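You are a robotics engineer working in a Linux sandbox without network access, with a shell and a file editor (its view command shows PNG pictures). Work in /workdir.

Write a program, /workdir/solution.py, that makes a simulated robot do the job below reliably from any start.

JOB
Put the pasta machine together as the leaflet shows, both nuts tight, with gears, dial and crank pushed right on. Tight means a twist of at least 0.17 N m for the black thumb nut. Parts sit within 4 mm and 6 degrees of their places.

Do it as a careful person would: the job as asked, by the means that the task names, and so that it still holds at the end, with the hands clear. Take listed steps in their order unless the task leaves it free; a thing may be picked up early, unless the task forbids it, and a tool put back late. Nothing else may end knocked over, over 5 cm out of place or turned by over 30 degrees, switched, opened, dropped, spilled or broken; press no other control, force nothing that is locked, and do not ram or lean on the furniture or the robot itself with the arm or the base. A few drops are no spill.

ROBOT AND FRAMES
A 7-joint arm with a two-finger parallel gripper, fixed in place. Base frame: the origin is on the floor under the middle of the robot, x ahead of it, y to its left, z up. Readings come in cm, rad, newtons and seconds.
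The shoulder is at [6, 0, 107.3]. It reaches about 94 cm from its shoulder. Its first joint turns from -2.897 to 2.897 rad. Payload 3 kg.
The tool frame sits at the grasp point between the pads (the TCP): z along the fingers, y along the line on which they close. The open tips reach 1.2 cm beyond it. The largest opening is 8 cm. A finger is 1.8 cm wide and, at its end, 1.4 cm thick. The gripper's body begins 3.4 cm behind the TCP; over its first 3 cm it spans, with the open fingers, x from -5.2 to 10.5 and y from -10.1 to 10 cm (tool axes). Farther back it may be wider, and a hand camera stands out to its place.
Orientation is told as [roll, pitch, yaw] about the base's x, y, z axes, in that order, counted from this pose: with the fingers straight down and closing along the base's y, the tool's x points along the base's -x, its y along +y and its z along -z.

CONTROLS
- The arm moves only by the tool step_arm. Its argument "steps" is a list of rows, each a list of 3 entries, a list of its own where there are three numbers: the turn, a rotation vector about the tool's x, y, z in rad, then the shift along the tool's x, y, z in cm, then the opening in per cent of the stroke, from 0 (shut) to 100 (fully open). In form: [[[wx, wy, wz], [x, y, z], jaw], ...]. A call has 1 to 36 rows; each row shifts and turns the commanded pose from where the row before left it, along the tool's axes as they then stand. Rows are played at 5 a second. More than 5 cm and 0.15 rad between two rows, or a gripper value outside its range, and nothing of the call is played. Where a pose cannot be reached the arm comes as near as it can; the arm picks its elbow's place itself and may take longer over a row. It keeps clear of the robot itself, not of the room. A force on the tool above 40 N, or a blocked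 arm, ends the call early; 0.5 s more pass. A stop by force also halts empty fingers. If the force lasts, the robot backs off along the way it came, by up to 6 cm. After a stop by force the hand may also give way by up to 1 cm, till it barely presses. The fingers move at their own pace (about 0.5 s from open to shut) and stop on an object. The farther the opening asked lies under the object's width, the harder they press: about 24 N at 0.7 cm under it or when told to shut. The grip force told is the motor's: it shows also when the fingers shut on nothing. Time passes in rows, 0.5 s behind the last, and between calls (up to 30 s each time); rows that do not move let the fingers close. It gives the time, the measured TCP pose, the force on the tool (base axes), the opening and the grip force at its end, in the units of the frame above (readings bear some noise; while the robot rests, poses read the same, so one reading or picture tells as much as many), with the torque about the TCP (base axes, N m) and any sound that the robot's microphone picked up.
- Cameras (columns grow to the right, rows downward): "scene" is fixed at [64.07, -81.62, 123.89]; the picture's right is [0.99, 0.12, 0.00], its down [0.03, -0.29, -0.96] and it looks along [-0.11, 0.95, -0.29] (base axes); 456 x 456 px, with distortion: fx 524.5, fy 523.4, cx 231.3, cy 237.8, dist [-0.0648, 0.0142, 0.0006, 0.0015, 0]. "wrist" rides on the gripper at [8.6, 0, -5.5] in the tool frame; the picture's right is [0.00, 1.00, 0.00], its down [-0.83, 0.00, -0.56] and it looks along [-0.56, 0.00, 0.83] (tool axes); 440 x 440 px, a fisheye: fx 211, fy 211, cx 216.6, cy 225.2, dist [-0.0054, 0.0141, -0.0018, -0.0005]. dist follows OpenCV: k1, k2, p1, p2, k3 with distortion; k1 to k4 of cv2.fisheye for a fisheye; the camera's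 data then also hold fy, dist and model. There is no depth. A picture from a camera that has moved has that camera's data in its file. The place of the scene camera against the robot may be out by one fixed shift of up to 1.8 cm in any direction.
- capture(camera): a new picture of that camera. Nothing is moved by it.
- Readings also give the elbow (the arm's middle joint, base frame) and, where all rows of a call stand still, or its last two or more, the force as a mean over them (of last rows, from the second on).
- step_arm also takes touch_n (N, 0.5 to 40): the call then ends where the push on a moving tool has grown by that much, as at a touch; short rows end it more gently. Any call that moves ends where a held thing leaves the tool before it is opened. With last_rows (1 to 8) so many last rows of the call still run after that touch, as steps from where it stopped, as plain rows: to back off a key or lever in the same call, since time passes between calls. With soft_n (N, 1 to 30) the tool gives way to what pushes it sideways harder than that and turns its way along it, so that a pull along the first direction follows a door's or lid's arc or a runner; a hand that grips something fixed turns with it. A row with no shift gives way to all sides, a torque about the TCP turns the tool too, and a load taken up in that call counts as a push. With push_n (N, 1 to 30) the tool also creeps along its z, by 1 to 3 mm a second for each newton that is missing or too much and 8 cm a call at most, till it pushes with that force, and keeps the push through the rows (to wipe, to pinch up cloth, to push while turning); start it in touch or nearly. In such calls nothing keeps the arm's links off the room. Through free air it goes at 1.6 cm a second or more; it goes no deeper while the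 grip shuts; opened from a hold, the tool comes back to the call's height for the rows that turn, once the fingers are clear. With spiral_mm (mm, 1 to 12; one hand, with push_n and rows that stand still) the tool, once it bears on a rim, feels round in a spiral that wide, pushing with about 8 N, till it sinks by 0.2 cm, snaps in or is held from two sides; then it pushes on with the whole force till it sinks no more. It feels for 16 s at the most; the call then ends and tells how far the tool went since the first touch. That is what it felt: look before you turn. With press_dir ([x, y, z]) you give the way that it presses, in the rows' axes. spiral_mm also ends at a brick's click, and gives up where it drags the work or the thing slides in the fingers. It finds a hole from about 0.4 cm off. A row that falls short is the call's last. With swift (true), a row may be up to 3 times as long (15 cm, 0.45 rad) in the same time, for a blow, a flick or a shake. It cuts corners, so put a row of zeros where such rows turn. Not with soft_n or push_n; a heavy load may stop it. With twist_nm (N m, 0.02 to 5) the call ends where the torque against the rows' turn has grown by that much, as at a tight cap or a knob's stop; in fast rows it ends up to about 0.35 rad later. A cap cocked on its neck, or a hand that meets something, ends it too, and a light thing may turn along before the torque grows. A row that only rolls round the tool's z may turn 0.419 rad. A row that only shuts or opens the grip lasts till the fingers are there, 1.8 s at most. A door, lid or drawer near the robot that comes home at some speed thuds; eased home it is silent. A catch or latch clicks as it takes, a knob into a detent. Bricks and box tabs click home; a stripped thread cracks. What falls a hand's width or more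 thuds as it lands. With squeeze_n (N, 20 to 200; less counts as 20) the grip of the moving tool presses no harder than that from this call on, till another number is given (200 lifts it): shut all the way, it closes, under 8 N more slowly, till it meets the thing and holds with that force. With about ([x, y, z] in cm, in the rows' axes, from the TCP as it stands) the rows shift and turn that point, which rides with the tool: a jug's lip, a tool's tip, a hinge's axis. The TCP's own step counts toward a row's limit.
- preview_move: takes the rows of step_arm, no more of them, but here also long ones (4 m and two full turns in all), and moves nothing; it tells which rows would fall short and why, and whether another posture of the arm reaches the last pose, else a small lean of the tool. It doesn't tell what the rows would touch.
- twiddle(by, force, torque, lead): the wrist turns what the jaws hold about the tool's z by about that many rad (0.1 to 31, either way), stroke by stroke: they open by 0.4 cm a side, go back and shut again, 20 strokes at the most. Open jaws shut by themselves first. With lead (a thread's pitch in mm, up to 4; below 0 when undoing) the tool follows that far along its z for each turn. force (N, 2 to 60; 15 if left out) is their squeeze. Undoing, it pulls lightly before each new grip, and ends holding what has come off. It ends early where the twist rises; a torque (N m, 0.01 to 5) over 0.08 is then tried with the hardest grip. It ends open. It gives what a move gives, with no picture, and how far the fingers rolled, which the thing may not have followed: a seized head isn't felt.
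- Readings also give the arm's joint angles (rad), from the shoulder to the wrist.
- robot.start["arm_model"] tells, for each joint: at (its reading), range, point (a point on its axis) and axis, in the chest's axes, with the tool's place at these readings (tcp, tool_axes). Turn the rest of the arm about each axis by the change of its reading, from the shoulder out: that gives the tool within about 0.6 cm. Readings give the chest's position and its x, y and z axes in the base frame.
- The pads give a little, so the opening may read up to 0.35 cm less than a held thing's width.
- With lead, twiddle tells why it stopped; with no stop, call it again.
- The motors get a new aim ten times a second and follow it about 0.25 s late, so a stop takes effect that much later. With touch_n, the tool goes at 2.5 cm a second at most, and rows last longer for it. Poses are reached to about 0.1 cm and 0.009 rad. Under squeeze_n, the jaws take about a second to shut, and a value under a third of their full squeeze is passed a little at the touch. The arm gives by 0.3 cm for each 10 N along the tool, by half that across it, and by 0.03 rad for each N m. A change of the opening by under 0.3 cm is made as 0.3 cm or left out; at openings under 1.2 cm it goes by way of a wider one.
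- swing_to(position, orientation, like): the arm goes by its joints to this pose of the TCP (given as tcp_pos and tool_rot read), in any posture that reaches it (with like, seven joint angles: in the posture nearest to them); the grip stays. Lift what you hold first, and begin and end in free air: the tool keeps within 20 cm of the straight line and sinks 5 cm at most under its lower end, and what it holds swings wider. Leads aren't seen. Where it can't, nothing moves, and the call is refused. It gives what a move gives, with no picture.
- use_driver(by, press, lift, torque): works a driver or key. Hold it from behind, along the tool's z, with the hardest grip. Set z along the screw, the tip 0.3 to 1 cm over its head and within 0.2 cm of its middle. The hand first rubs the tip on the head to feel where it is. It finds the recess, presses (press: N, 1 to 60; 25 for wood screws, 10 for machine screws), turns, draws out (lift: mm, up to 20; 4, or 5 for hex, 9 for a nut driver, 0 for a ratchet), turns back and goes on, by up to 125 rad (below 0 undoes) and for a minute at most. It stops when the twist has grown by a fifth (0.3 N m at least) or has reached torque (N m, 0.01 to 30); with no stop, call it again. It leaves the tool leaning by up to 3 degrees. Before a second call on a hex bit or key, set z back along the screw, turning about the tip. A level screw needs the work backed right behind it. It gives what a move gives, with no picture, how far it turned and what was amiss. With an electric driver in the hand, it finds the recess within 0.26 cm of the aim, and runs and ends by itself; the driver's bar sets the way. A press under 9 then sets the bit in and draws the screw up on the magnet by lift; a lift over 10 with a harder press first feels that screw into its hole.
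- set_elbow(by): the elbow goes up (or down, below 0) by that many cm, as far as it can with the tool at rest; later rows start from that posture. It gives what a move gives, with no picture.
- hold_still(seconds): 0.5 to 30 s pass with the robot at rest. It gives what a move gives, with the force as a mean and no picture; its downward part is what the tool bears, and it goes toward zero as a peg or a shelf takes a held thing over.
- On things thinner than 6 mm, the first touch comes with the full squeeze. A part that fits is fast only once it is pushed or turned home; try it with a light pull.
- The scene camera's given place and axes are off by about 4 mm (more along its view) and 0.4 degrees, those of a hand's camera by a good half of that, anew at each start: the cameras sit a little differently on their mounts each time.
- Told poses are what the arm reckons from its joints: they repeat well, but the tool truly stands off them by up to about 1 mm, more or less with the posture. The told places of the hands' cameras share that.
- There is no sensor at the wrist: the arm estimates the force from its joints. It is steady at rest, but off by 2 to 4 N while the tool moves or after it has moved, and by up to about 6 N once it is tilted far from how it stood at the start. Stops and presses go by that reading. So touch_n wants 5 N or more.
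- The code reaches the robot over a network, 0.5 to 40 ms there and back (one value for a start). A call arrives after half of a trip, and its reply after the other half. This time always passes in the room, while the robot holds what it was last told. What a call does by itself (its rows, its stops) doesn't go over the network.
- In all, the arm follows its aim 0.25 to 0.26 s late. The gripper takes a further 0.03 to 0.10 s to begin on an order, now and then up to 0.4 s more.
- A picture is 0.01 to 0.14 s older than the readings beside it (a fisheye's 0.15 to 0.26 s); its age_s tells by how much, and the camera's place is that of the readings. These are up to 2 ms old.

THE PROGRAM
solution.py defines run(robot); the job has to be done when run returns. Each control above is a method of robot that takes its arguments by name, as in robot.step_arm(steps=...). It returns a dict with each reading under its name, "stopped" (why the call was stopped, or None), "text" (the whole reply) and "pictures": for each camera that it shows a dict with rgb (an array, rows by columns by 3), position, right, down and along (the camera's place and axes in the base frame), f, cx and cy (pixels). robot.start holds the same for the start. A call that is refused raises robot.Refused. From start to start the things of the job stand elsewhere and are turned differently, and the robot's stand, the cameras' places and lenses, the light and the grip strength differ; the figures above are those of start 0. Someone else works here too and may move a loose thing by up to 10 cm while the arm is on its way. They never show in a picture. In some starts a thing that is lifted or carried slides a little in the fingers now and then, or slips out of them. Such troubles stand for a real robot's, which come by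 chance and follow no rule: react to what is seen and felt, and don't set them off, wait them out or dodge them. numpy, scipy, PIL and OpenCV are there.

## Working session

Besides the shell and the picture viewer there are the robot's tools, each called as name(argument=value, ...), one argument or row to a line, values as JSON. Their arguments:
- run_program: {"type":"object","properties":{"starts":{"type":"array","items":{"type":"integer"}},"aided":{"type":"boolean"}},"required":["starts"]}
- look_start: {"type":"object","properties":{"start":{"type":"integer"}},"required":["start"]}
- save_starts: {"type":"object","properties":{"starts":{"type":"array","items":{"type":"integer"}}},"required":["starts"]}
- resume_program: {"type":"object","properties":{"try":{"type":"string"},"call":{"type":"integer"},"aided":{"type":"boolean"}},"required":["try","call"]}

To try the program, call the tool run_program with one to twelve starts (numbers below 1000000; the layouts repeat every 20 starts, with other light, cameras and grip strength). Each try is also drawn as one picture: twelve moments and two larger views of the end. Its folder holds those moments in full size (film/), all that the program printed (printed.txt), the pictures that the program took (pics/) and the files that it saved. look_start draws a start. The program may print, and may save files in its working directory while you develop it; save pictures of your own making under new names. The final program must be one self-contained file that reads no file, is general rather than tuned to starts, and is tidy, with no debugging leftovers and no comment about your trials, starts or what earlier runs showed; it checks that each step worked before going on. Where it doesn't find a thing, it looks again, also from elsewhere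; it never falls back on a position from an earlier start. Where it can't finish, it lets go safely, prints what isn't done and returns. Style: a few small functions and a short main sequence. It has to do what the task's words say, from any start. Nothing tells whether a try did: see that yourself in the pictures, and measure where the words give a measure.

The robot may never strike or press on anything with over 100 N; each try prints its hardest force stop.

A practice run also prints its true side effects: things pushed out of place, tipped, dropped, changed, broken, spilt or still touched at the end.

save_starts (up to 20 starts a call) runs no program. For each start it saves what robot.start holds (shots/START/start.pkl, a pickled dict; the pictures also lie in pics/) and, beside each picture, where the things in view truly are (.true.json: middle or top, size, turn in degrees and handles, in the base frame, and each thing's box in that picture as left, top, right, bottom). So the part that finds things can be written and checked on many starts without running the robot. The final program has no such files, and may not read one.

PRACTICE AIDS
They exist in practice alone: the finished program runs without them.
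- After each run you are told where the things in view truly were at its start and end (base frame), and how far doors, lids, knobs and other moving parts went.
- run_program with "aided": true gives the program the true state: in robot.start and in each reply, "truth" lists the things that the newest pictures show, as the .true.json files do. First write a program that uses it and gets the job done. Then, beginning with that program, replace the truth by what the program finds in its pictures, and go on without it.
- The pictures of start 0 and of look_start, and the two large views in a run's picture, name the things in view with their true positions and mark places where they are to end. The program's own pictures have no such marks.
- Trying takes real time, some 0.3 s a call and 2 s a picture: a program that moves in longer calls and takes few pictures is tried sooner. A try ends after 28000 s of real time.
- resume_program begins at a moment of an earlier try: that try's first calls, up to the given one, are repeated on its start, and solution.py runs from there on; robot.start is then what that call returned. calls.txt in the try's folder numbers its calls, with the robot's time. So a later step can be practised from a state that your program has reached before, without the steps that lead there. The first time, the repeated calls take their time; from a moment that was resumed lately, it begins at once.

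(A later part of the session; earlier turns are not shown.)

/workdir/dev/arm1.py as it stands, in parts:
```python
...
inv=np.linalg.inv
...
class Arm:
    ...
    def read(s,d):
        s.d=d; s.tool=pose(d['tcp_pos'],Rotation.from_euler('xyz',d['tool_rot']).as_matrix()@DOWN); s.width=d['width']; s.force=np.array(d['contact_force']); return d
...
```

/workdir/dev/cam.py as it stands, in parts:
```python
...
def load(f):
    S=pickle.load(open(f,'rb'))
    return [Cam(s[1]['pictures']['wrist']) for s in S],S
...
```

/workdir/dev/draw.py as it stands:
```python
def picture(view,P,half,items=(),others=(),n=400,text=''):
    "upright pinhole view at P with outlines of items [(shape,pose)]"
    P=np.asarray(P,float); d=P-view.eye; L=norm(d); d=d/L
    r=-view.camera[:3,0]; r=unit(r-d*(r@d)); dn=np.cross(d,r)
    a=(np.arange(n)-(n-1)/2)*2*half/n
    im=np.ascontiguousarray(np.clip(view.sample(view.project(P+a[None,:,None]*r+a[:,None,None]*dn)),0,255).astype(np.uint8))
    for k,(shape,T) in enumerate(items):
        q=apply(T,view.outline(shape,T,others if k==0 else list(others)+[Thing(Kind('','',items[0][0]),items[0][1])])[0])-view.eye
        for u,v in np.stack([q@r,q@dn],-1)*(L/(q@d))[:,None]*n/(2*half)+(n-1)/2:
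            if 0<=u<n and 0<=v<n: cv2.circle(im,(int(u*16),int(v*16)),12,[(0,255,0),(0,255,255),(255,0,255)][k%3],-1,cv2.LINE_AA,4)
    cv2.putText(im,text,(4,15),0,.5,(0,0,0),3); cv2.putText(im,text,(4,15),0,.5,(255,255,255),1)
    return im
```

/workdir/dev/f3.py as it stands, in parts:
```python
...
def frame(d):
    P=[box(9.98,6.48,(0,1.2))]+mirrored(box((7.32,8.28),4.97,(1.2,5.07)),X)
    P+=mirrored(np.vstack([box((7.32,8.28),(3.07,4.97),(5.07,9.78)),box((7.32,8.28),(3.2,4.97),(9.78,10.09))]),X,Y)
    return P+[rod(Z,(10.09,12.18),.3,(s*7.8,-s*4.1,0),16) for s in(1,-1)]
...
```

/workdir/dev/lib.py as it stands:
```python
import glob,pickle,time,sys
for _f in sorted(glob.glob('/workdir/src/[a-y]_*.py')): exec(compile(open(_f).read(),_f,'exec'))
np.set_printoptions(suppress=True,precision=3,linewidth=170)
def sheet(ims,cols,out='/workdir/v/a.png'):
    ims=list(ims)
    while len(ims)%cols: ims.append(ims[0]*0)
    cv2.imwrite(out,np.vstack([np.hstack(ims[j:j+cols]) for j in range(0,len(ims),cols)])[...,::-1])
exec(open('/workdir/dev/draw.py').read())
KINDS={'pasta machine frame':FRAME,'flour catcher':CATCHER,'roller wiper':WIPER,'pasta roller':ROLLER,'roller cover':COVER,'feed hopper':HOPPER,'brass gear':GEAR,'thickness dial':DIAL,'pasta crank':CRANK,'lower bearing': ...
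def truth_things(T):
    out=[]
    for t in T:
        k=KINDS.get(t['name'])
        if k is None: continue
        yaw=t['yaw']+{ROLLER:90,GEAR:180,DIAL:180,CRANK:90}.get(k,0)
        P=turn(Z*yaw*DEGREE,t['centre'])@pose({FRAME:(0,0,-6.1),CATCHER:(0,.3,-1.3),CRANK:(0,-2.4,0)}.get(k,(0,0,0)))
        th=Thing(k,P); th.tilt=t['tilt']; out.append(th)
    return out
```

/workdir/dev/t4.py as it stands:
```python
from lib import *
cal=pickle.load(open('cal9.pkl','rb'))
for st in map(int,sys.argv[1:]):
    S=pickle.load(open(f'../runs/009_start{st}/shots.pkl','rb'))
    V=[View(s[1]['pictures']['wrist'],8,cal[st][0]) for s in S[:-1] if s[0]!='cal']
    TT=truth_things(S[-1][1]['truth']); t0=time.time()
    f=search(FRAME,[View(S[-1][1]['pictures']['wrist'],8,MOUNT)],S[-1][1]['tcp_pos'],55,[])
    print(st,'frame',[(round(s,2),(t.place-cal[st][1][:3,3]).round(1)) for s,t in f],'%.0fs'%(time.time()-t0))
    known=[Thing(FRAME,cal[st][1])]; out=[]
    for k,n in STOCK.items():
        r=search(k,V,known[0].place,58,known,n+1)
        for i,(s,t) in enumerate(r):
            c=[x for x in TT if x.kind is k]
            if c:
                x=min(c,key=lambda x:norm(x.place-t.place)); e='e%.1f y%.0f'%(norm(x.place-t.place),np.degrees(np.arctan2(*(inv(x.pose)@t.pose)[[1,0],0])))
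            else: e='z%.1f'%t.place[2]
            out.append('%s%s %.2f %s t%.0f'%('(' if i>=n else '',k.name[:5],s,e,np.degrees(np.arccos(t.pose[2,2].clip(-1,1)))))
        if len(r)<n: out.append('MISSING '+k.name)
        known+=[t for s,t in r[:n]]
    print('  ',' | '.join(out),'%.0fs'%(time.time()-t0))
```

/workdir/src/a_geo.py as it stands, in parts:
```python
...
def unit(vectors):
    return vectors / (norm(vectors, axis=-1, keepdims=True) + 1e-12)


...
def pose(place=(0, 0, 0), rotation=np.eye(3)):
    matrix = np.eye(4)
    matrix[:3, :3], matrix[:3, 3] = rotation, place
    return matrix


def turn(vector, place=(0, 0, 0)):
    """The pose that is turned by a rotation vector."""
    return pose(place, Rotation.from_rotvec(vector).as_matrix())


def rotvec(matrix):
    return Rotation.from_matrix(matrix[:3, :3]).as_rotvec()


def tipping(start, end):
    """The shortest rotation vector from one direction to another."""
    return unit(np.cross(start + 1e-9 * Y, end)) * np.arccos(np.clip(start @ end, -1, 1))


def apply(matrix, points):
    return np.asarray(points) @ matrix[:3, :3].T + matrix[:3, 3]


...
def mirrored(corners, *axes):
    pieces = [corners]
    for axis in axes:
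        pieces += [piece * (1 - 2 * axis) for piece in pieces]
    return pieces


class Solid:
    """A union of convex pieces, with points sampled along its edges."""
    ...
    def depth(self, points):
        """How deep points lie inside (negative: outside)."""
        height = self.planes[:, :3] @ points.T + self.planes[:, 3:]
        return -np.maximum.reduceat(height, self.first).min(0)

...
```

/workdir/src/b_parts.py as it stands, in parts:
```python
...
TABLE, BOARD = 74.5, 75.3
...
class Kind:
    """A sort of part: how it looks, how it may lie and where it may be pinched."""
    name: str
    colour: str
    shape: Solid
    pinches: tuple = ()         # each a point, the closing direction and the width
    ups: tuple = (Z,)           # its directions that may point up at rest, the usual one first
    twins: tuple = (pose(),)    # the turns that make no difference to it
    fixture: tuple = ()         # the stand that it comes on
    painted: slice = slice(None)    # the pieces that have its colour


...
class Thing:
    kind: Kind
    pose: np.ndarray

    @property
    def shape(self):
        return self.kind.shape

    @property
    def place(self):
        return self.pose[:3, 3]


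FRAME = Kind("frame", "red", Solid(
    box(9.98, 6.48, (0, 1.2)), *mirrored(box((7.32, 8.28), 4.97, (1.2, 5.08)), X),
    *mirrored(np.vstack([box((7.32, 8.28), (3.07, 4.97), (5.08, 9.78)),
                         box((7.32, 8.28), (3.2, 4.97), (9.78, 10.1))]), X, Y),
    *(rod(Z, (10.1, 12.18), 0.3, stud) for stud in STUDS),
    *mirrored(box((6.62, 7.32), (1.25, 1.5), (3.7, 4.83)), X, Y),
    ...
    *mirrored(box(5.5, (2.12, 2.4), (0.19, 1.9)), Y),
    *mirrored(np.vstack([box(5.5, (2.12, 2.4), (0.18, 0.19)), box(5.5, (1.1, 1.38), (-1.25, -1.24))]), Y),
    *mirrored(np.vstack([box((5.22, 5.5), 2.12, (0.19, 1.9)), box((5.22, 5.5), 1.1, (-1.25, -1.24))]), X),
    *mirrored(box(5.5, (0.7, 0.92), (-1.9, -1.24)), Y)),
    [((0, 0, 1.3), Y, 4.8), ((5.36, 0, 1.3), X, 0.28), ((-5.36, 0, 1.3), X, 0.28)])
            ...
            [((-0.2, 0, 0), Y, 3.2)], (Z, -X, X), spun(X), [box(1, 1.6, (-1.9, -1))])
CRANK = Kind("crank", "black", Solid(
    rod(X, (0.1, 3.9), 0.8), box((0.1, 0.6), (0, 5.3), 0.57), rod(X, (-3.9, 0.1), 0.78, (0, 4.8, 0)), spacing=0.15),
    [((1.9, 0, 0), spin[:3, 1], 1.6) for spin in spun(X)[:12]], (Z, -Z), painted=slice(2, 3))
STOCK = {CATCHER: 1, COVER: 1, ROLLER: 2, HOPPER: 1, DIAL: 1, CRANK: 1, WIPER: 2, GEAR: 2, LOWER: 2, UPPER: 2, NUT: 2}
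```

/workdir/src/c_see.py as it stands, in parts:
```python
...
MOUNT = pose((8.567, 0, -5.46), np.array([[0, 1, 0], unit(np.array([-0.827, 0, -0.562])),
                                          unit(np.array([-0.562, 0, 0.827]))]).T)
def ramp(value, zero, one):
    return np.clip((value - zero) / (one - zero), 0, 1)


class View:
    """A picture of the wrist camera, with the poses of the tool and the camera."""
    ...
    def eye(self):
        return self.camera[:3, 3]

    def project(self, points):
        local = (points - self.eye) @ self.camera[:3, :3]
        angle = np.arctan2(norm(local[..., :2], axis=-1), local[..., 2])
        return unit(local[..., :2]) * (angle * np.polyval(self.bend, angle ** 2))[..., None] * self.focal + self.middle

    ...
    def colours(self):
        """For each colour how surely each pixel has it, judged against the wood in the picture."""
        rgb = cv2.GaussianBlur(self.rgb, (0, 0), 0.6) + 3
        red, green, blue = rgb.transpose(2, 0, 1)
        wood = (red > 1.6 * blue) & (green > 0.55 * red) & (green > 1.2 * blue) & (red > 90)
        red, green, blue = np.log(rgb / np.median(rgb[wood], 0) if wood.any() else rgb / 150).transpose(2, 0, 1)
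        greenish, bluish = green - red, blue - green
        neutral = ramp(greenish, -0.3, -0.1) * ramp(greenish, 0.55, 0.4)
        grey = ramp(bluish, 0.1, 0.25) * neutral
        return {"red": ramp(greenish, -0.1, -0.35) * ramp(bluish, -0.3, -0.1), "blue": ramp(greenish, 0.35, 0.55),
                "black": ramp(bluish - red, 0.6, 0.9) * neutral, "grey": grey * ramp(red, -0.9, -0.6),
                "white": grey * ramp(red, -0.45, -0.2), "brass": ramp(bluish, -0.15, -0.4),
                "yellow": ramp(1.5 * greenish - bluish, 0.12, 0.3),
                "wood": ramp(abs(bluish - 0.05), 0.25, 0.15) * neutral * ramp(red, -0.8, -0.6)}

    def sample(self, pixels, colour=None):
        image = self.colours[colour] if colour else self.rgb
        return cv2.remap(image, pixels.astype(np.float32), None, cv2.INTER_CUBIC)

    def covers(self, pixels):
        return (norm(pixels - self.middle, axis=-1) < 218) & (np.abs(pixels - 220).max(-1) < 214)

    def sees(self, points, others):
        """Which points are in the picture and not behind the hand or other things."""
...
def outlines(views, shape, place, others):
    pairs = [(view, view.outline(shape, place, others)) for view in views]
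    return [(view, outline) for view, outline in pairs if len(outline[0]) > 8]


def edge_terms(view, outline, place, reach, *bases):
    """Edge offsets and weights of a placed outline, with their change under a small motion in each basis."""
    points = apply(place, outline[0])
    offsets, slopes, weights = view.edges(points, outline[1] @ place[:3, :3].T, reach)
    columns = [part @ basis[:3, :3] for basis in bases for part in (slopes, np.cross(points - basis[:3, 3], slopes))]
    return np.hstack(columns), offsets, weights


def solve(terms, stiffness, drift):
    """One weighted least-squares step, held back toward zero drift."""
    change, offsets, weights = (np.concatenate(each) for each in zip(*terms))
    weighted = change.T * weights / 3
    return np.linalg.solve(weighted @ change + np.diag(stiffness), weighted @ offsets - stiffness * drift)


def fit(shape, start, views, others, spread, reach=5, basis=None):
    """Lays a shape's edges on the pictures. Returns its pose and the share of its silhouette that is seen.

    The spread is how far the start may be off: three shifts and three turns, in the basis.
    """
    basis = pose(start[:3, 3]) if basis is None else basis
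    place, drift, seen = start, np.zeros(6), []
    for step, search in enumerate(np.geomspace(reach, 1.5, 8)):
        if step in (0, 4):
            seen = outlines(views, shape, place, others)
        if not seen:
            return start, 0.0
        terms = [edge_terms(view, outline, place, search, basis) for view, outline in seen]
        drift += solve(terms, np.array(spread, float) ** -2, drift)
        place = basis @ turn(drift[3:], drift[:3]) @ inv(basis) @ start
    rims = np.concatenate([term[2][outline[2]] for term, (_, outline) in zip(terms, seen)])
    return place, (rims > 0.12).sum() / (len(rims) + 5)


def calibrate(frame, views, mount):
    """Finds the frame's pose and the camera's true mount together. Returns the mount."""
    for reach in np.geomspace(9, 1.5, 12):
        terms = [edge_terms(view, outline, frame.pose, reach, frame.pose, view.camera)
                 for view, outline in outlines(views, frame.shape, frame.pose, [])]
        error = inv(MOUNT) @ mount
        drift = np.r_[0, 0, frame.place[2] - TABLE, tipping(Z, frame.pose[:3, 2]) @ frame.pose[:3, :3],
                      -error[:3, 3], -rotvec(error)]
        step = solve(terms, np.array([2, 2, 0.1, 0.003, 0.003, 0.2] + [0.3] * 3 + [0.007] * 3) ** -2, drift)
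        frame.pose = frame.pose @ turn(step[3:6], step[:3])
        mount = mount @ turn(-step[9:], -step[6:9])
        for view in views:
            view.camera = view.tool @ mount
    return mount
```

View /workdir/v/a.png

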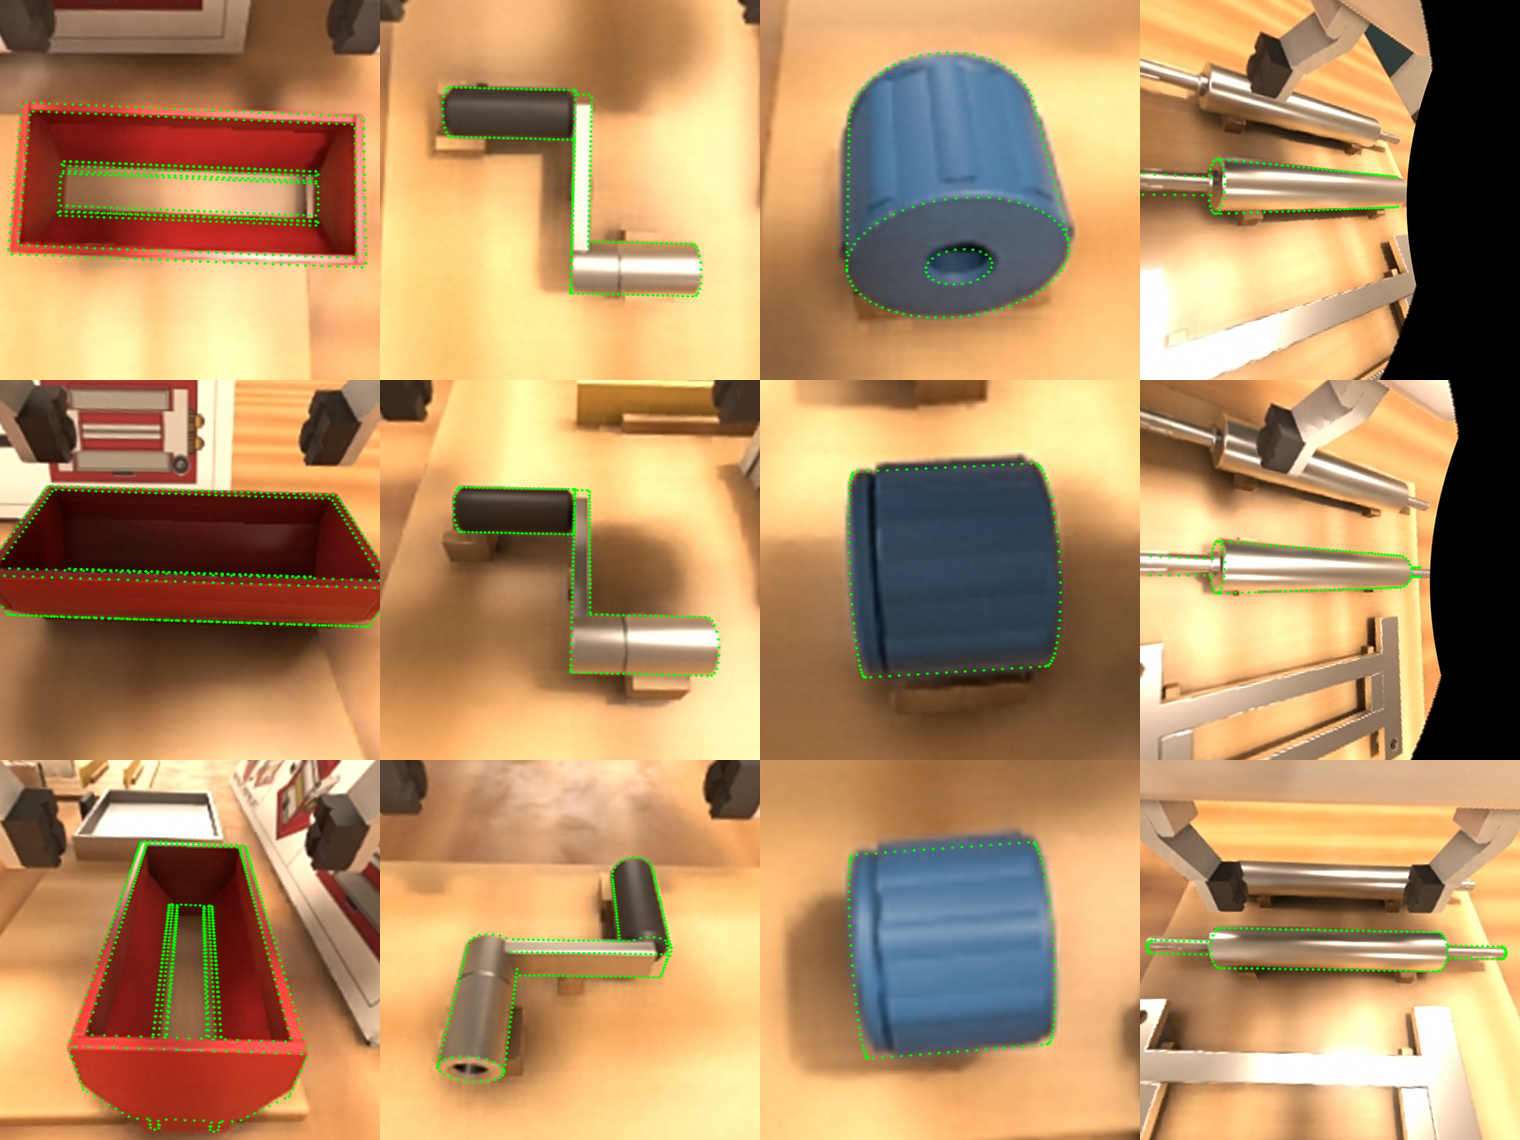

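```bash
cd /workdir/src; python3 - <<'E'
s=open('b_parts.py').read()
s=s.replace('''    painted: slice = slice(None)    # the pieces that have its colour
''','').replace(", painted=slice(2, 3))",")").replace('Kind("crank", "black"','Kind("crank", "plain"').replace("(0, 5.3), 0.57","(0, 5), 0.57")
s=s.replace('''box(5.5, (1.1, 1.38), (-1.25, -1.24))]), Y),
    *mirrored(np.vstack([box((5.22, 5.5), 2.12, (0.19, 1.9)), box((5.22, 5.5), 1.1, (-1.25, -1.24))]), X),
    *mirrored(box(5.5, (0.7, 0.92), (-1.9, -1.24)), Y)),''','''box(5.5, (0.7, 1.38), (-1.25, -1.24))]), Y),
    *mirrored(np.vstack([box((5.22, 5.5), 2.12, (0.19, 1.9)), box((5.22, 5.5), 0.7, (-1.9, -1.24))]), X),
    *mirrored(box(5.5, (0.7, 0.92), (-1.9, -1.24)), Y)),''')
open('b_parts.py','w').write(s)
s=open('c_see.py').read()
s=s.replace('''"yellow": ramp(1.5 * greenish - bluish, 0.12, 0.3),''','''"yellow": ramp(1.5 * greenish - bluish, 0.12, 0.3), "plain": np.maximum(black, grey),''')
s=s.replace('''"black": ramp(bluish - red, 0.6, 0.9) * neutral,''','''"black": black,''').replace('''        grey = ramp(bluish, 0.1, 0.25) * neutral
''','''        grey, black = ramp(bluish, 0.1, 0.25) * neutral, ramp(bluish - red, 0.6, 0.9) * neutral
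''')
i=s.index('def fit('); j=s.index('def calibrate')
s=s[:i]+'''def fit(shape, start, views, others, spread, reach=0.5, basis=None):
    """Lays a shape's edges on the pictures. Returns its pose and the share of its silhouette that is seen.

    The spread is how far the start may be off: three shifts and three turns, in the basis.
    """
    basis = pose(start[:3, 3]) if basis is None else basis
    place, drift, seen = start, np.zeros(6), []
    for step, share in enumerate(np.linspace(1, 0, 8)):
        seen = seen if step % 4 else outlines(views, shape, place, others)
        if not seen:
            return start, 0.0
        pixels = [reach * view.focal[0] / norm(view.eye - start[:3, 3]) for view, _ in seen]
        terms = [edge_terms(view, outline, place, 1.5 * max(1, far / 1.5) ** share, basis)
                 for (view, outline), far in zip(seen, pixels)]
        drift += solve(terms, np.array(spread, float) ** -2, drift)
        place = basis @ turn(drift[3:], drift[:3]) @ inv(basis) @ start
    rims = np.concatenate([outline[2] for _, outline in seen])
    change, _, weights = (np.concatenate(each)[rims] for each in zip(*terms))
    facing = unit(change[:, :3] @ basis[:2, :3].T)
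    return place, np.trace(np.linalg.solve(facing.T @ facing + 2 * np.eye(2), facing.T * (weights > 0.12) @ facing)) / 2


'''+s[j:]
open('c_see.py','w').write(s)
E
cat > d_find.py <<'E'
# ---------------------------------------------------------------- finding

CELL = 0.25


class Chart:
    """The colours of a square of the table from above, blended from views; near views count most."""

    def __init__(self, views, centre, half, height=BOARD + 1.2):
        steps = np.arange(-half, half, CELL)
        self.views, self.grid = views, np.stack(np.meshgrid(centre[0] + steps, centre[1] + steps, height), -1)[:, :, 0]
        self.pixels = [view.project(self.grid) for view in views]
        rays = [self.grid - view.eye for view in views]
        weights = np.array([view.covers(pixels) * (unit(ray) @ view.tool[:3, 2] > 0.4) * (30 / norm(ray, axis=-1)) ** 8
                            for view, pixels, ray in zip(views, self.pixels, rays)], np.float32)
        self.weights = weights / (weights.sum(0) + 1e-6)

    def __getitem__(self, colour):
        return sum(weight * view.sample(pixels, colour)
                   for view, pixels, weight in zip(self.views, self.pixels, self.weights))


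def template(shape, attitude):
    """A filter that answers to a shape's footprint in one colour, with other colours round it."""
    half = int(shape.radius / CELL) + 8
    inside = np.zeros((2 * half + 1,) * 2, np.uint8)
    for piece in shape.pieces:
        corners = (apply(attitude, piece)[:, :2] / CELL + half) * 16
        cv2.fillConvexPoly(inside, cv2.convexHull(corners.astype(np.int32)), 1, shift=4)
    gap = cv2.distanceTransform(1 - inside, cv2.DIST_L2, 3) * CELL
    around = (gap > 0.5) & (gap < 1.4)
    return (inside / inside.sum() - around / around.sum()).astype(np.float32)


def resting(kind, up, heading, place):
    """The kind's pose on a level surface at the place."""
    attitude = turn(Z * heading) @ turn(tipping(up, Z))
    return pose(place - Z * apply(attitude, kind.shape.corners)[:, 2].min()) @ attitude


def guesses(kind, up, chart, others, count):
    """Yields the poses at which the kind's footprint matches the chart best."""
    colours = chart[kind.colour]
    headings = np.linspace(0, 2 * np.pi, 8 * int(2 + kind.shape.radius), endpoint=False)
    best, index = np.full(colours.shape, -1.0), np.zeros(colours.shape, int)
    for number, heading in enumerate(headings):
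        match = cv2.filter2D(colours, -1, template(kind.shape, resting(kind, up, heading, 0) * (1, 1, 1, 0)))
        index[match > best], best = number, np.maximum(best, match)
    while count and best.max() > 0.15:
        peak = np.unravel_index(best.argmax(), best.shape)
        best[norm(chart.grid - chart.grid[peak], axis=-1) < 2.5] = -1
        starts = [resting(kind, up, headings[index[peak]] + extra, np.r_[chart.grid[peak][:2], height])
                  for extra in np.arange(0, 6.2, np.pi / 2 if kind.shape.radius < 3 else np.pi)
                  for height in ([TABLE] if kind is FRAME else [TABLE + 0.2, BOARD + 0.4])]
        if all(overlap(Thing(kind, starts[-1]), other) < 0.5 for other in others):
            count -= 1
            yield starts


def nearest(views, place, count=3):
    seeing = [view for view in views if view.covers(view.project(place))]
    return sorted(seeing, key=lambda view: norm(view.eye - place))[:count]


def tint(thing, views, others):
    """The share of a thing's picture that has its colour."""
    points = apply(thing.pose, np.vstack([0.3 * piece.mean(0) + 0.7 * piece for piece in thing.shape.pieces]))
    shares = [view.sample(view.project(points)[None], thing.kind.colour)[0][view.sees(points, others)] for view in views]
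    return np.concatenate([[0], *shares]).mean()


def overlap(one, two):
    """How deep two things reach into each other (negative: the gap between them)."""
    gap = norm(one.place - two.place) - one.shape.radius - two.shape.radius
    if gap > 1:
        return -gap
    return max(a.shape.depth(apply(inv(a.pose) @ b.pose, np.vstack([b.shape.skin, [0, 0, 0]]))).max()
               for a, b in ((one, two), (two, one)))


def examine(kind, start, views, others, facing):
    """Fits a part near a pose. Returns a score and the part; it scores more upright and facing the usual way."""
    views = nearest(views, start[:3, 3])
    lean = 0.15 if kind.shape.radius < 5 else 0.02
    place, edges = fit(kind.shape, start, views, others, [0.5, 0.5, 0.5, lean, lean, 0.15], 0.7)
    thing = Thing(kind, place)
    sunk = max(0, TABLE - 0.2 - apply(place, kind.shape.corners)[:, 2].min())
    unusual = 0.03 * norm(tipping(place[2, :3], Z)) + 0.04 * (1 - place[:3, 0] @ facing) * (kind not in LOOSE)
    return edges * min(1, 0.3 + 1.4 * tint(thing, views, others)) - sunk - unusual, thing


def polish(kind, starts, views, others, facing):
    """The best fit from the starts, then from poses round it for as long as that helps."""
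    best = (-9, None)
    for _ in range(4):
        found = max((examine(kind, start, views, others, facing) for start in starts), key=lambda pair: pair[0])
        if found[0] < best[0] + 0.02:
            break
        best = found
        thing = best[1]
        moves = [turn(-Z * 0, 1.3 * way) for way in (*thing.pose[:3, :3].T, *-thing.pose[:3, :3].T) if abs(way[2]) < 0.7]
        moves += [turn(Z * sign * min(0.6, 1.3 / kind.shape.radius)) for sign in (-1, 1)]
        starts = [pose(thing.place) @ move @ pose(-thing.place) @ thing.pose for move in moves]
        if best[0] < 0.25:
            break
    return best


def search(kind, chart, others, facing, count=1):
    """The best matches for a kind in the chart, each with its score, apart from all known things."""
    groups = [starts for up in kind.ups for starts in guesses(kind, up, chart, others, count + 2)]
    matches = sorted((polish(kind, starts, chart.views, others, facing) for starts in groups), key=lambda pair: -pair[0])
    found = []
    for score, thing in matches:
        rivals = others + [other for _, other in found]
        if score > 0.3 and len(found) < count and all(overlap(thing, other) < 0.15 for other in rivals):
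            found.append((score, thing))
    return found


E
echo 'LOOSE = (LOWER, UPPER, NUT)

' >> b_parts.py
cd ../dev; python3 - <<'E'
s=open('t4.py').read()
s=s.replace("search(FRAME,[View(S[-1][1]['pictures']['wrist'],8,MOUNT)],S[-1][1]['tcp_pos'],55,[])","search(FRAME,Chart([View(S[-1][1]['pictures']['wrist'],8,MOUNT)],S[-1][1]['tcp_pos'],55),[],cal[st][1][:3,0])")
s=s.replace("search(k,V,known[0].place,58,known,n+1)","search(k,ch,known,known[0].pose[:3,0],n+1)").replace("out=[]\n","out=[]; ch=Chart(V,known[0].place,58)\n").replace("round(s,2)","round(float(s),2)")
open('t4.py','w').write(s)
E
export OMP_NUM_THREADS=1 OPENBLAS_NUM_THREADS=1; python3 t4.py 0 1 & python3 t4.py 15 16 > o2.txt; wait; cat o2.txt
```

```text
0 frame [(0.68, array([-0.4, -0.4,  0. ]))] 3s
   flour 0.85 e0.3 y-0 t1 | (flour 0.82 e0.3 y-0 t1 | cover 0.77 e0.2 y-0 t0 | (cover 0.67 e0.2 y-0 t180 | rolle 0.81 e0.2 y-2 t0 | rolle 0.65 e1.8 y-2 t0 | hoppe 0.64 e0.3 y1 t2 | dial 0.80 e0.1 y4 t1 | crank 0.74 e0.1 y-0 t0 | wiper 0.92 e0.2 y-0 t1 | wiper 0.89 e0.2 y-0 t1 | gear 0.88 e0.2 y4 t1 | gear 0.74 e0.2 y0 t3 | lower 0.91 e0.1 y-0 t10 | lower 0.84 e0.1 y-180 t1 | (lower 0.59 e31.0 y-10 t72 | upper 0.93 e0.2 y-0 t0 | upper 0.71 e0.4 y-179 t2 | (upper 0.44 e54.3 y-96 t94 | thumb 0.94 z76.1 t1 | thumb 0.93 z76.3 t3 | (thumb 0.61 z76.9 t87 66s
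1 frame [(0.7, array([-0. , -0.2, -0.3]))] 2s
   flour 0.79 e0.2 y0 t1 | (flour 0.78 e0.2 y0 t1 | cover 0.77 e0.1 y0 t0 | (cover 0.67 e0.1 y0 t180 | rolle 0.47 e0.7 y-3 t1 | rolle 0.46 e0.9 y-3 t1 | hoppe 0.53 e0.2 y-2 t1 | dial 0.78 e0.2 y1 t1 | crank 0.67 e0.1 y0 t0 | wiper 0.77 e0.2 y0 t1 | wiper 0.75 e0.2 y0 t0 | gear 0.71 e0.1 y3 t3 | gear 0.63 e0.2 y2 t2 | (gear 0.41 e81.3 y-2 t1 | lower 0.82 e0.1 y180 t1 | lower 0.80 e0.1 y-179 t2 | upper 0.86 e0.2 y-0 t0 | upper 0.83 e0.2 y180 t0 | (upper 0.50 e43.4 y-89 t4 | thumb 0.87 z76.0 t3 | thumb 0.73 z75.7 t89 | (thumb 0.40 z77.1 t89 63s
15 frame [(0.34, array([-2.7,  2.3, -0. ]))] 2s
   flour 0.85 e0.1 y-0 t1 | (flour 0.84 e0.1 y0 t1 | cover 0.80 e0.1 y-0 t0 | (cover 0.70 e0.1 y-0 t180 | rolle 0.84 e0.1 y-1 t0 | rolle 0.67 e0.1 y-1 t0 | hoppe 0.64 e0.1 y-0 t1 | (hoppe 0.56 e0.4 y-0 t4 | dial 0.90 e0.2 y2 t1 | (dial 0.61 e38.3 y91 t1 | crank 0.81 e0.1 y-0 t0 | (crank 0.34 e76.8 y13 t180 | wiper 0.92 e0.1 y0 t0 | wiper 0.83 e0.2 y-0 t0 | (wiper 0.82 e0.1 y-0 t2 | gear 0.77 e0.2 y3 t1 | gear 0.75 e0.2 y4 t1 | (gear 0.43 e79.2 y2 t2 | lower 0.82 e0.2 y180 t2 | lower 0.52 e66.1 y42 t5 | (lower 0.44 e14.4 y129 t73 | upper 0.84 e0.2 y180 t1 | upper 0.57 e47.6 y140 t24 | (upper 0.53 e0.8 y1 t10 | thumb 0.97 z76.1 t2 | thumb 0.96 z76.0 t4 | (thumb 0.48 z76.4 t7 74s
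16 frame [(0.4, array([-3.4,  3.4,  0.1]))] 2s
   flour 0.78 e0.7 y1 t1 | (flour 0.70 e0.2 y0 t1 | cover 0.76 e0.1 y0 t0 | (cover 0.66 e0.1 y0 t180 | rolle 0.79 e0.1 y-1 t0 | rolle 0.78 e0.1 y-2 t0 | hoppe 0.64 e0.2 y1 t1 | dial 0.88 e0.1 y2 t2 | crank 0.80 e0.2 y-0 t0 | wiper 0.89 e0.1 y0 t1 | wiper 0.79 e0.1 y0 t1 | gear 0.75 e0.2 y2 t3 | gear 0.70 e0.2 y3 t0 | (gear 0.38 e80.9 y4 t0 | lower 0.77 e0.2 y0 t1 | lower 0.70 e0.5 y-178 t6 | (lower 0.44 e36.3 y102 t106 | upper 0.85 e0.2 y180 t0 | upper 0.58 e0.2 y-179 t8 | (upper 0.51 e34.0 y-90 t2 | thumb 0.88 z76.0 t5 | thumb 0.83 z76.1 t3 | (thumb 0.52 z76.6 t1 63s
```

```bash
cd /workdir/dev; cat > t6.py <<'E'
from lib import *
cal=pickle.load(open('cal9.pkl','rb')); ims=[]
def data(st):
    S=pickle.load(open(f'../runs/009_start{st}/shots.pkl','rb'))
    return [View(s[1]['pictures']['wrist'],8,cal[st][0]) for s in S[:-1] if s[0]!='cal'],truth_things(S[-1][1]['truth'])
for st,k,i,half in ((1,ROLLER,0,13),(15,UPPER,None,5),(15,LOWER,'t',5),(16,UPPER,'t',5)):
    V,TT=data(st); c=[t for t in TT if t.kind is k]
    x=c[0] if i==0 else max(c,key=lambda t:t.tilt)
    ch=Chart(V,x.place,half+2); r=search(k,ch,[],cal[st][1][:3,0])
    print(st,k.name,x.place,x.tilt,[(s,t.place,tint(t,nearest(V,t.place),[])) for s,t in r])
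    row=[picture(v,x.place,half,[(k.shape,t.pose) for s,t in r],n=300) for v in nearest(V,x.place)]
    row.append(cv2.resize((np.dstack([ch[k.colour]]*3).clip(0,1)*255).astype(np.uint8)[::-1],(300,300)))
    ims+=row
sheet(ims,4)
E
python3 t6.py
```

```text
1 roller [ 19.4 -54.4  76.9] 90 [(np.float64(0.7418838158112776), array([ 19.286, -54.522,  76.941]), np.float64(0.8659428386323824))]
15 upper bearing [10.5 81.  76.5] 0 [(np.float64(0.5185015312226929), array([10.302, 81.313, 76.523]), np.float64(0.6171526651255849))]
15 lower bearing [30.6 66.4 75.3] 90 [(np.float64(0.4624752022381581), array([30.087, 66.062, 75.7  ]), np.float64(0.8782258217917861))]
16 upper bearing [43.6 58.1 76.5] 13 [(np.float64(0.5464222895826971), array([43.8  , 58.242, 76.576]), np.float64(0.5988054535320365))]
```

View /workdir/v/a.png

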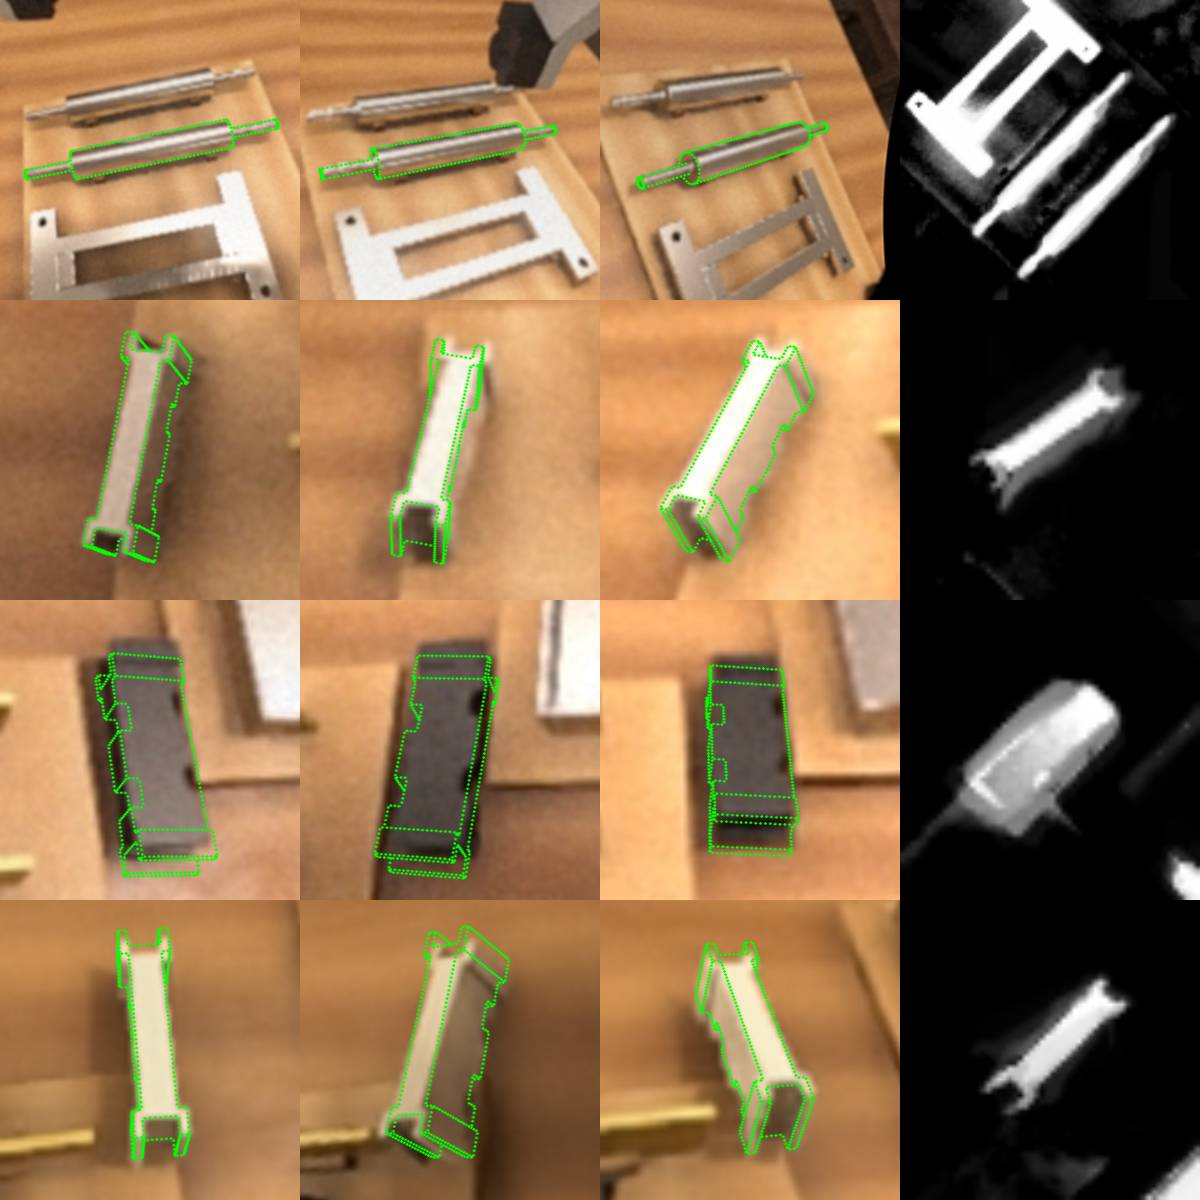

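```bash
cd /workdir/src; python3 - <<'E'
s=open('d_find.py').read()
i=s.index('def examine(')
s=s[:i]+'''def on_wood(thing, views):
    """The share of a ring round a thing that shows bare wood."""
    ring = apply(pose(np.r_[thing.place[:2], BOARD]), rod(Z, [0], thing.shape.radius + 1))
    return np.mean([view.sample(view.project(ring)[None], "wood") for view in views] or [0])


def examine(kind, start, views, others, facing):
    """Fits a part near a pose and scores it; it scores more upright, on the table and facing the usual way."""
    views = nearest(views, start[:3, 3])
    lean = 0.15 if kind.shape.radius < 5 else 0.02
    place, edges = fit(kind.shape, start, views, others, [0.5, 0.5, 0.5, lean, lean, 0.15], 0.6)
    thing = Thing(kind, place)
    sunk = max(0, TABLE - 0.2 - apply(place, kind.shape.corners)[:, 2].min())
    unusual = 0.02 * norm(tipping(place[2, :3], Z)) + 0.04 * (1 - place[:3, 0] @ facing) * (kind not in LOOSE)
    looks = min(1, 0.3 + 1.4 * tint(thing, views, others)) * min(1, 0.5 + 1.5 * on_wood(thing, views))
    thing.score = edges * looks - sunk - unusual
    return thing


def best(things):
    return max(things, key=lambda thing: thing.score)


def polish(thing, views, others, facing):
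    """Fits again from poses round the thing's, for as long as that helps."""
    for step in (1.2, 0.5):
        for _ in range(3):
            moves = [pose(step * way) for way in (*thing.pose[:3, :3].T, *-thing.pose[:3, :3].T)]
            moves += [turn(Z * sign * step / (1 + thing.shape.radius)) for sign in (-1, 0, 1)]
            starts = [pose(thing.place) @ move @ pose(-thing.place) @ thing.pose for move in moves]
            before, thing = thing.score, best([thing] + [examine(thing.kind, start, views, others, facing)
                                                         for start in starts])
            if thing.score < before + 0.04:
                break
    return thing


def apart(thing, others):
    return all(overlap(thing, other) < 0.15 and norm(thing.place - other.place) > 1.5 for other in others)


def search(kind, chart, others, facing, count=1):
    """The best matches for a kind in the chart, apart from all known things."""
    groups = [starts for up in kind.ups for starts in guesses(kind, up, chart, others, count + 2)]
    matches = [best(examine(kind, start, chart.views, others, facing) for start in starts) for starts in groups]
    found = []
    while len(found) < count and (matches := [thing for thing in matches if thing.score > 0.15]):
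        matches.sort(key=lambda thing: -thing.score)
        rivals = [thing for thing in matches[:4] if thing.score > matches[0].score - 0.25]
        winner = best(polish(thing, chart.views, others + found, facing) for thing in rivals)
        if winner.score > 0.33 and apart(winner, others + found):
            found.append(winner)
        matches = [thing for thing in matches if apart(thing, [winner]) and (winner in found or thing is not rivals[0])]
    return found


def find_leaflet(chart, frame):
    """The leaflet as an obstacle: a wall that leans back from the near edge of the largest white sheet."""
    local = apply(inv(frame.pose), chart.grid)
    paper = ((chart["white"] > 0.5) & (local[..., 1] > 10) & (abs(local[..., 0]) < 50)).astype(np.uint8)
    sheets = cv2.findContours(cv2.morphologyEx(paper, cv2.MORPH_CLOSE, np.ones((5, 5))), cv2.RETR_EXTERNAL, 2)[0]
    if not sheets or max(map(cv2.contourArea, sheets)) * CELL ** 2 < 250:
        return []
    columns, rows = cv2.approxPolyDP(cv2.convexHull(max(sheets, key=cv2.contourArea)), 6, True)[:, 0].T
    corners = chart.grid[rows, columns] * (1, 1, 0) + Z * TABLE
    a, b = max(zip(corners, np.roll(corners, -1, 0)), key=lambda edge: (edge[1] - edge[0]) @ frame.pose[:3, 0])
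    wall = np.vstack([box(norm(b - a) / 2 + 1, (0, 25), (0, 0.1)), box(norm(b - a) / 2 + 1, (16, 25), (28, 29))])
    return [Thing(Kind("leaflet", "white", Solid(wall, spacing=0.5)),
                  turn(Z * np.arctan2(*(b - a)[1::-1]), (a + b) / 2))]


'''
open('d_find.py','w').write(s)
s=open('b_parts.py').read()
s=s.replace('''    pose: np.ndarray

''','''    pose: np.ndarray
    score: float = 0

''')
open('b_parts.py','w').write(s)
s=open('../dev/t4.py').read()
s=s.replace("for s,t in f]","for s,t in [(t.score,t) for t in f]]").replace("r=search(k,ch,known,known[0].pose[:3,0],n+1)","r=[(t.score,t) for t in search(k,ch,known,known[0].pose[:3,0],n)]")
s=s.replace("    for k,n in STOCK","    L=find_leaflet(ch,known[0]); known+=L; print('  leaflet',[(apply(inv(known[0].pose),l.place).round(1),l.shape.corners[:,0].max().round(1),np.degrees(rotvec(inv(known[0].pose)@l.pose)[2]).round()) for l in L])\n    for k,n in STOCK")
open('../dev/t4.py','w').write(s)
E
cd ../dev; export OMP_NUM_THREADS=1 OPENBLAS_NUM_THREADS=1; python3 t4.py 0 1 10 & python3 t4.py 15 16 11 > o2.txt; wait; cat o2.txt
```

```text
0 frame [(0.75, array([-0.4, -0.5, -0. ]))] 5s
  leaflet [(array([14. , 23.5, -0. ]), np.float64(22.0), np.float64(-6.0))]
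   flour 0.87 e0.3 y-0 t1 | cover 0.78 e0.2 y-0 t0 | rolle 0.83 e0.2 y-2 t0 | rolle 0.62 e1.4 y-4 t2 | hoppe 0.70 e0.3 y-0 t1 | dial 0.80 e0.1 y4 t1 | crank 0.75 e0.1 y0 t0 | wiper 0.93 e0.2 y-0 t1 | wiper 0.90 e0.2 y-0 t3 | gear 0.88 e0.2 y4 t1 | gear 0.84 e0.2 y1 t3 | lower 0.92 e0.1 y180 t10 | lower 0.84 e0.1 y-180 t1 | upper 0.93 e0.2 y180 t0 | upper 0.83 e0.3 y179 t1 | thumb 0.95 z76.0 t2 | thumb 0.93 z75.9 t4 61s
1 frame [(0.7, array([-0. , -0.2, -0.3]))] 2s
  leaflet [(array([-10.7,  25.9,  -0. ]), np.float64(21.7), np.float64(18.0))]
   flour 0.79 e0.2 y0 t1 | cover 0.78 e0.1 y0 t0 | rolle 0.77 e0.1 y-2 t0 | rolle 0.76 e0.2 y-2 t0 | hoppe 0.61 e0.2 y0 t1 | dial 0.78 e0.1 y1 t1 | crank 0.77 e0.1 y0 t1 | wiper 0.79 e0.2 y0 t0 | wiper 0.78 e0.2 y0 t1 | gear 0.74 e0.1 y3 t5 | gear 0.66 e0.2 y5 t1 | lower 0.82 e0.1 y-0 t1 | lower 0.81 e0.1 y-180 t2 | upper 0.86 e0.2 y-0 t0 | upper 0.84 e0.2 y-0 t0 | thumb 0.87 z75.9 t3 | thumb 0.76 z75.7 t89 71s
10 frame [(0.79, array([-0.1,  0. , -0.1]))] 4s
  leaflet [(array([-10.6,  28. ,  -0. ]), np.float64(21.6), np.float64(20.0))]
   flour 0.81 e0.1 y0 t1 | cover 0.77 e0.1 y-0 t0 | rolle 0.89 e0.1 y-1 t0 | rolle 0.87 e0.1 y-0 t1 | hoppe 0.78 e0.3 y1 t1 | dial 0.89 e0.3 y-176 t0 | crank 0.89 e0.2 y0 t0 | wiper 0.86 e0.1 y0 t1 | wiper 0.83 e0.1 y0 t3 | gear 0.88 e0.2 y2 t1 | gear 0.85 e0.1 y1 t2 | lower 0.91 e0.2 y-180 t2 | lower 0.54 e22.1 y-102 t100 | upper 0.89 e0.1 y-180 t1 | upper 0.80 e0.1 y0 t1 | thumb 0.92 z76.0 t2 | thumb 0.84 z75.6 t93 74s
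15 frame [(0.44, array([-0.7,  0.9,  0.3]))] 4s
  leaflet [(array([ 5.5, 22.4, -0. ]), np.float64(12.3), np.float64(38.0))]
   flour 0.56 e43.3 y-8 t3 | cover 0.80 e0.1 y-0 t0 | rolle 0.85 e0.1 y-1 t1 | rolle 0.81 e0.0 y-1 t0 | hoppe 0.39 e1.9 y11 t1 | dial 0.91 e0.2 y2 t3 | crank 0.82 e0.1 y-0 t0 | wiper 0.92 e0.1 y0 t1 | wiper 0.82 e0.1 y-0 t1 | gear 0.78 e0.2 y3 t3 | gear 0.75 e0.2 y4 t0 | lower 0.84 e0.2 y-0 t2 | lower 0.52 e65.2 y45 t104 | upper 0.84 e0.2 y180 t1 | upper 0.81 e0.3 y-0 t2 | thumb 0.97 z76.1 t2 | thumb 0.97 z76.0 t6 65s
16 frame [(0.84, array([-0.2, -0.3, -0.1]))] 6s
  leaflet [(array([-13.8,  23.9,   0. ]), np.float64(21.6), np.float64(2.0))]
   flour 0.74 e0.2 y-0 t1 | cover 0.76 e0.1 y0 t0 | rolle 0.81 e0.1 y-1 t0 | rolle 0.78 e0.1 y-1 t0 | hoppe 0.67 e0.3 y1 t1 | dial 0.86 e0.2 y3 t1 | crank 0.83 e0.1 y-0 t1 | wiper 0.90 e0.1 y0 t0 | wiper 0.80 e0.1 y0 t1 | gear 0.79 e0.1 y1 t3 | gear 0.71 e0.2 y2 t1 | lower 0.85 e0.2 y1 t2 | lower 0.78 e0.2 y-180 t1 | upper 0.85 e0.2 y-0 t0 | upper 0.81 e0.1 y0 t13 | thumb 0.88 z76.0 t5 | thumb 0.86 z76.1 t4 73s
11 frame [(0.57, array([-0.1,  0.1,  0.6]))] 4s
  leaflet [(array([-5.3, 30.3, -0. ]), np.float64(21.8), np.float64(20.0))]
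   flour 0.83 e0.3 y0 t1 | cover 0.70 e0.2 y0 t0 | rolle 0.81 e0.3 y-2 t0 | rolle 0.79 e0.3 y-1 t0 | hoppe 0.72 e0.2 y0 t2 | dial 0.87 e0.1 y5 t1 | crank 0.88 e0.1 y-0 t1 | wiper 0.87 e0.1 y-0 t1 | wiper 0.85 e0.1 y-0 t1 | gear 0.80 e0.2 y4 t2 | gear 0.72 e0.2 y1 t1 | lower 0.91 e0.2 y-180 t0 | lower 0.79 e0.1 y-118 t89 | upper 0.85 e0.1 y0 t0 | upper 0.81 e0.2 y-179 t0 | thumb 0.97 z76.0 t2 | thumb 0.90 z75.4 t12 75s
```

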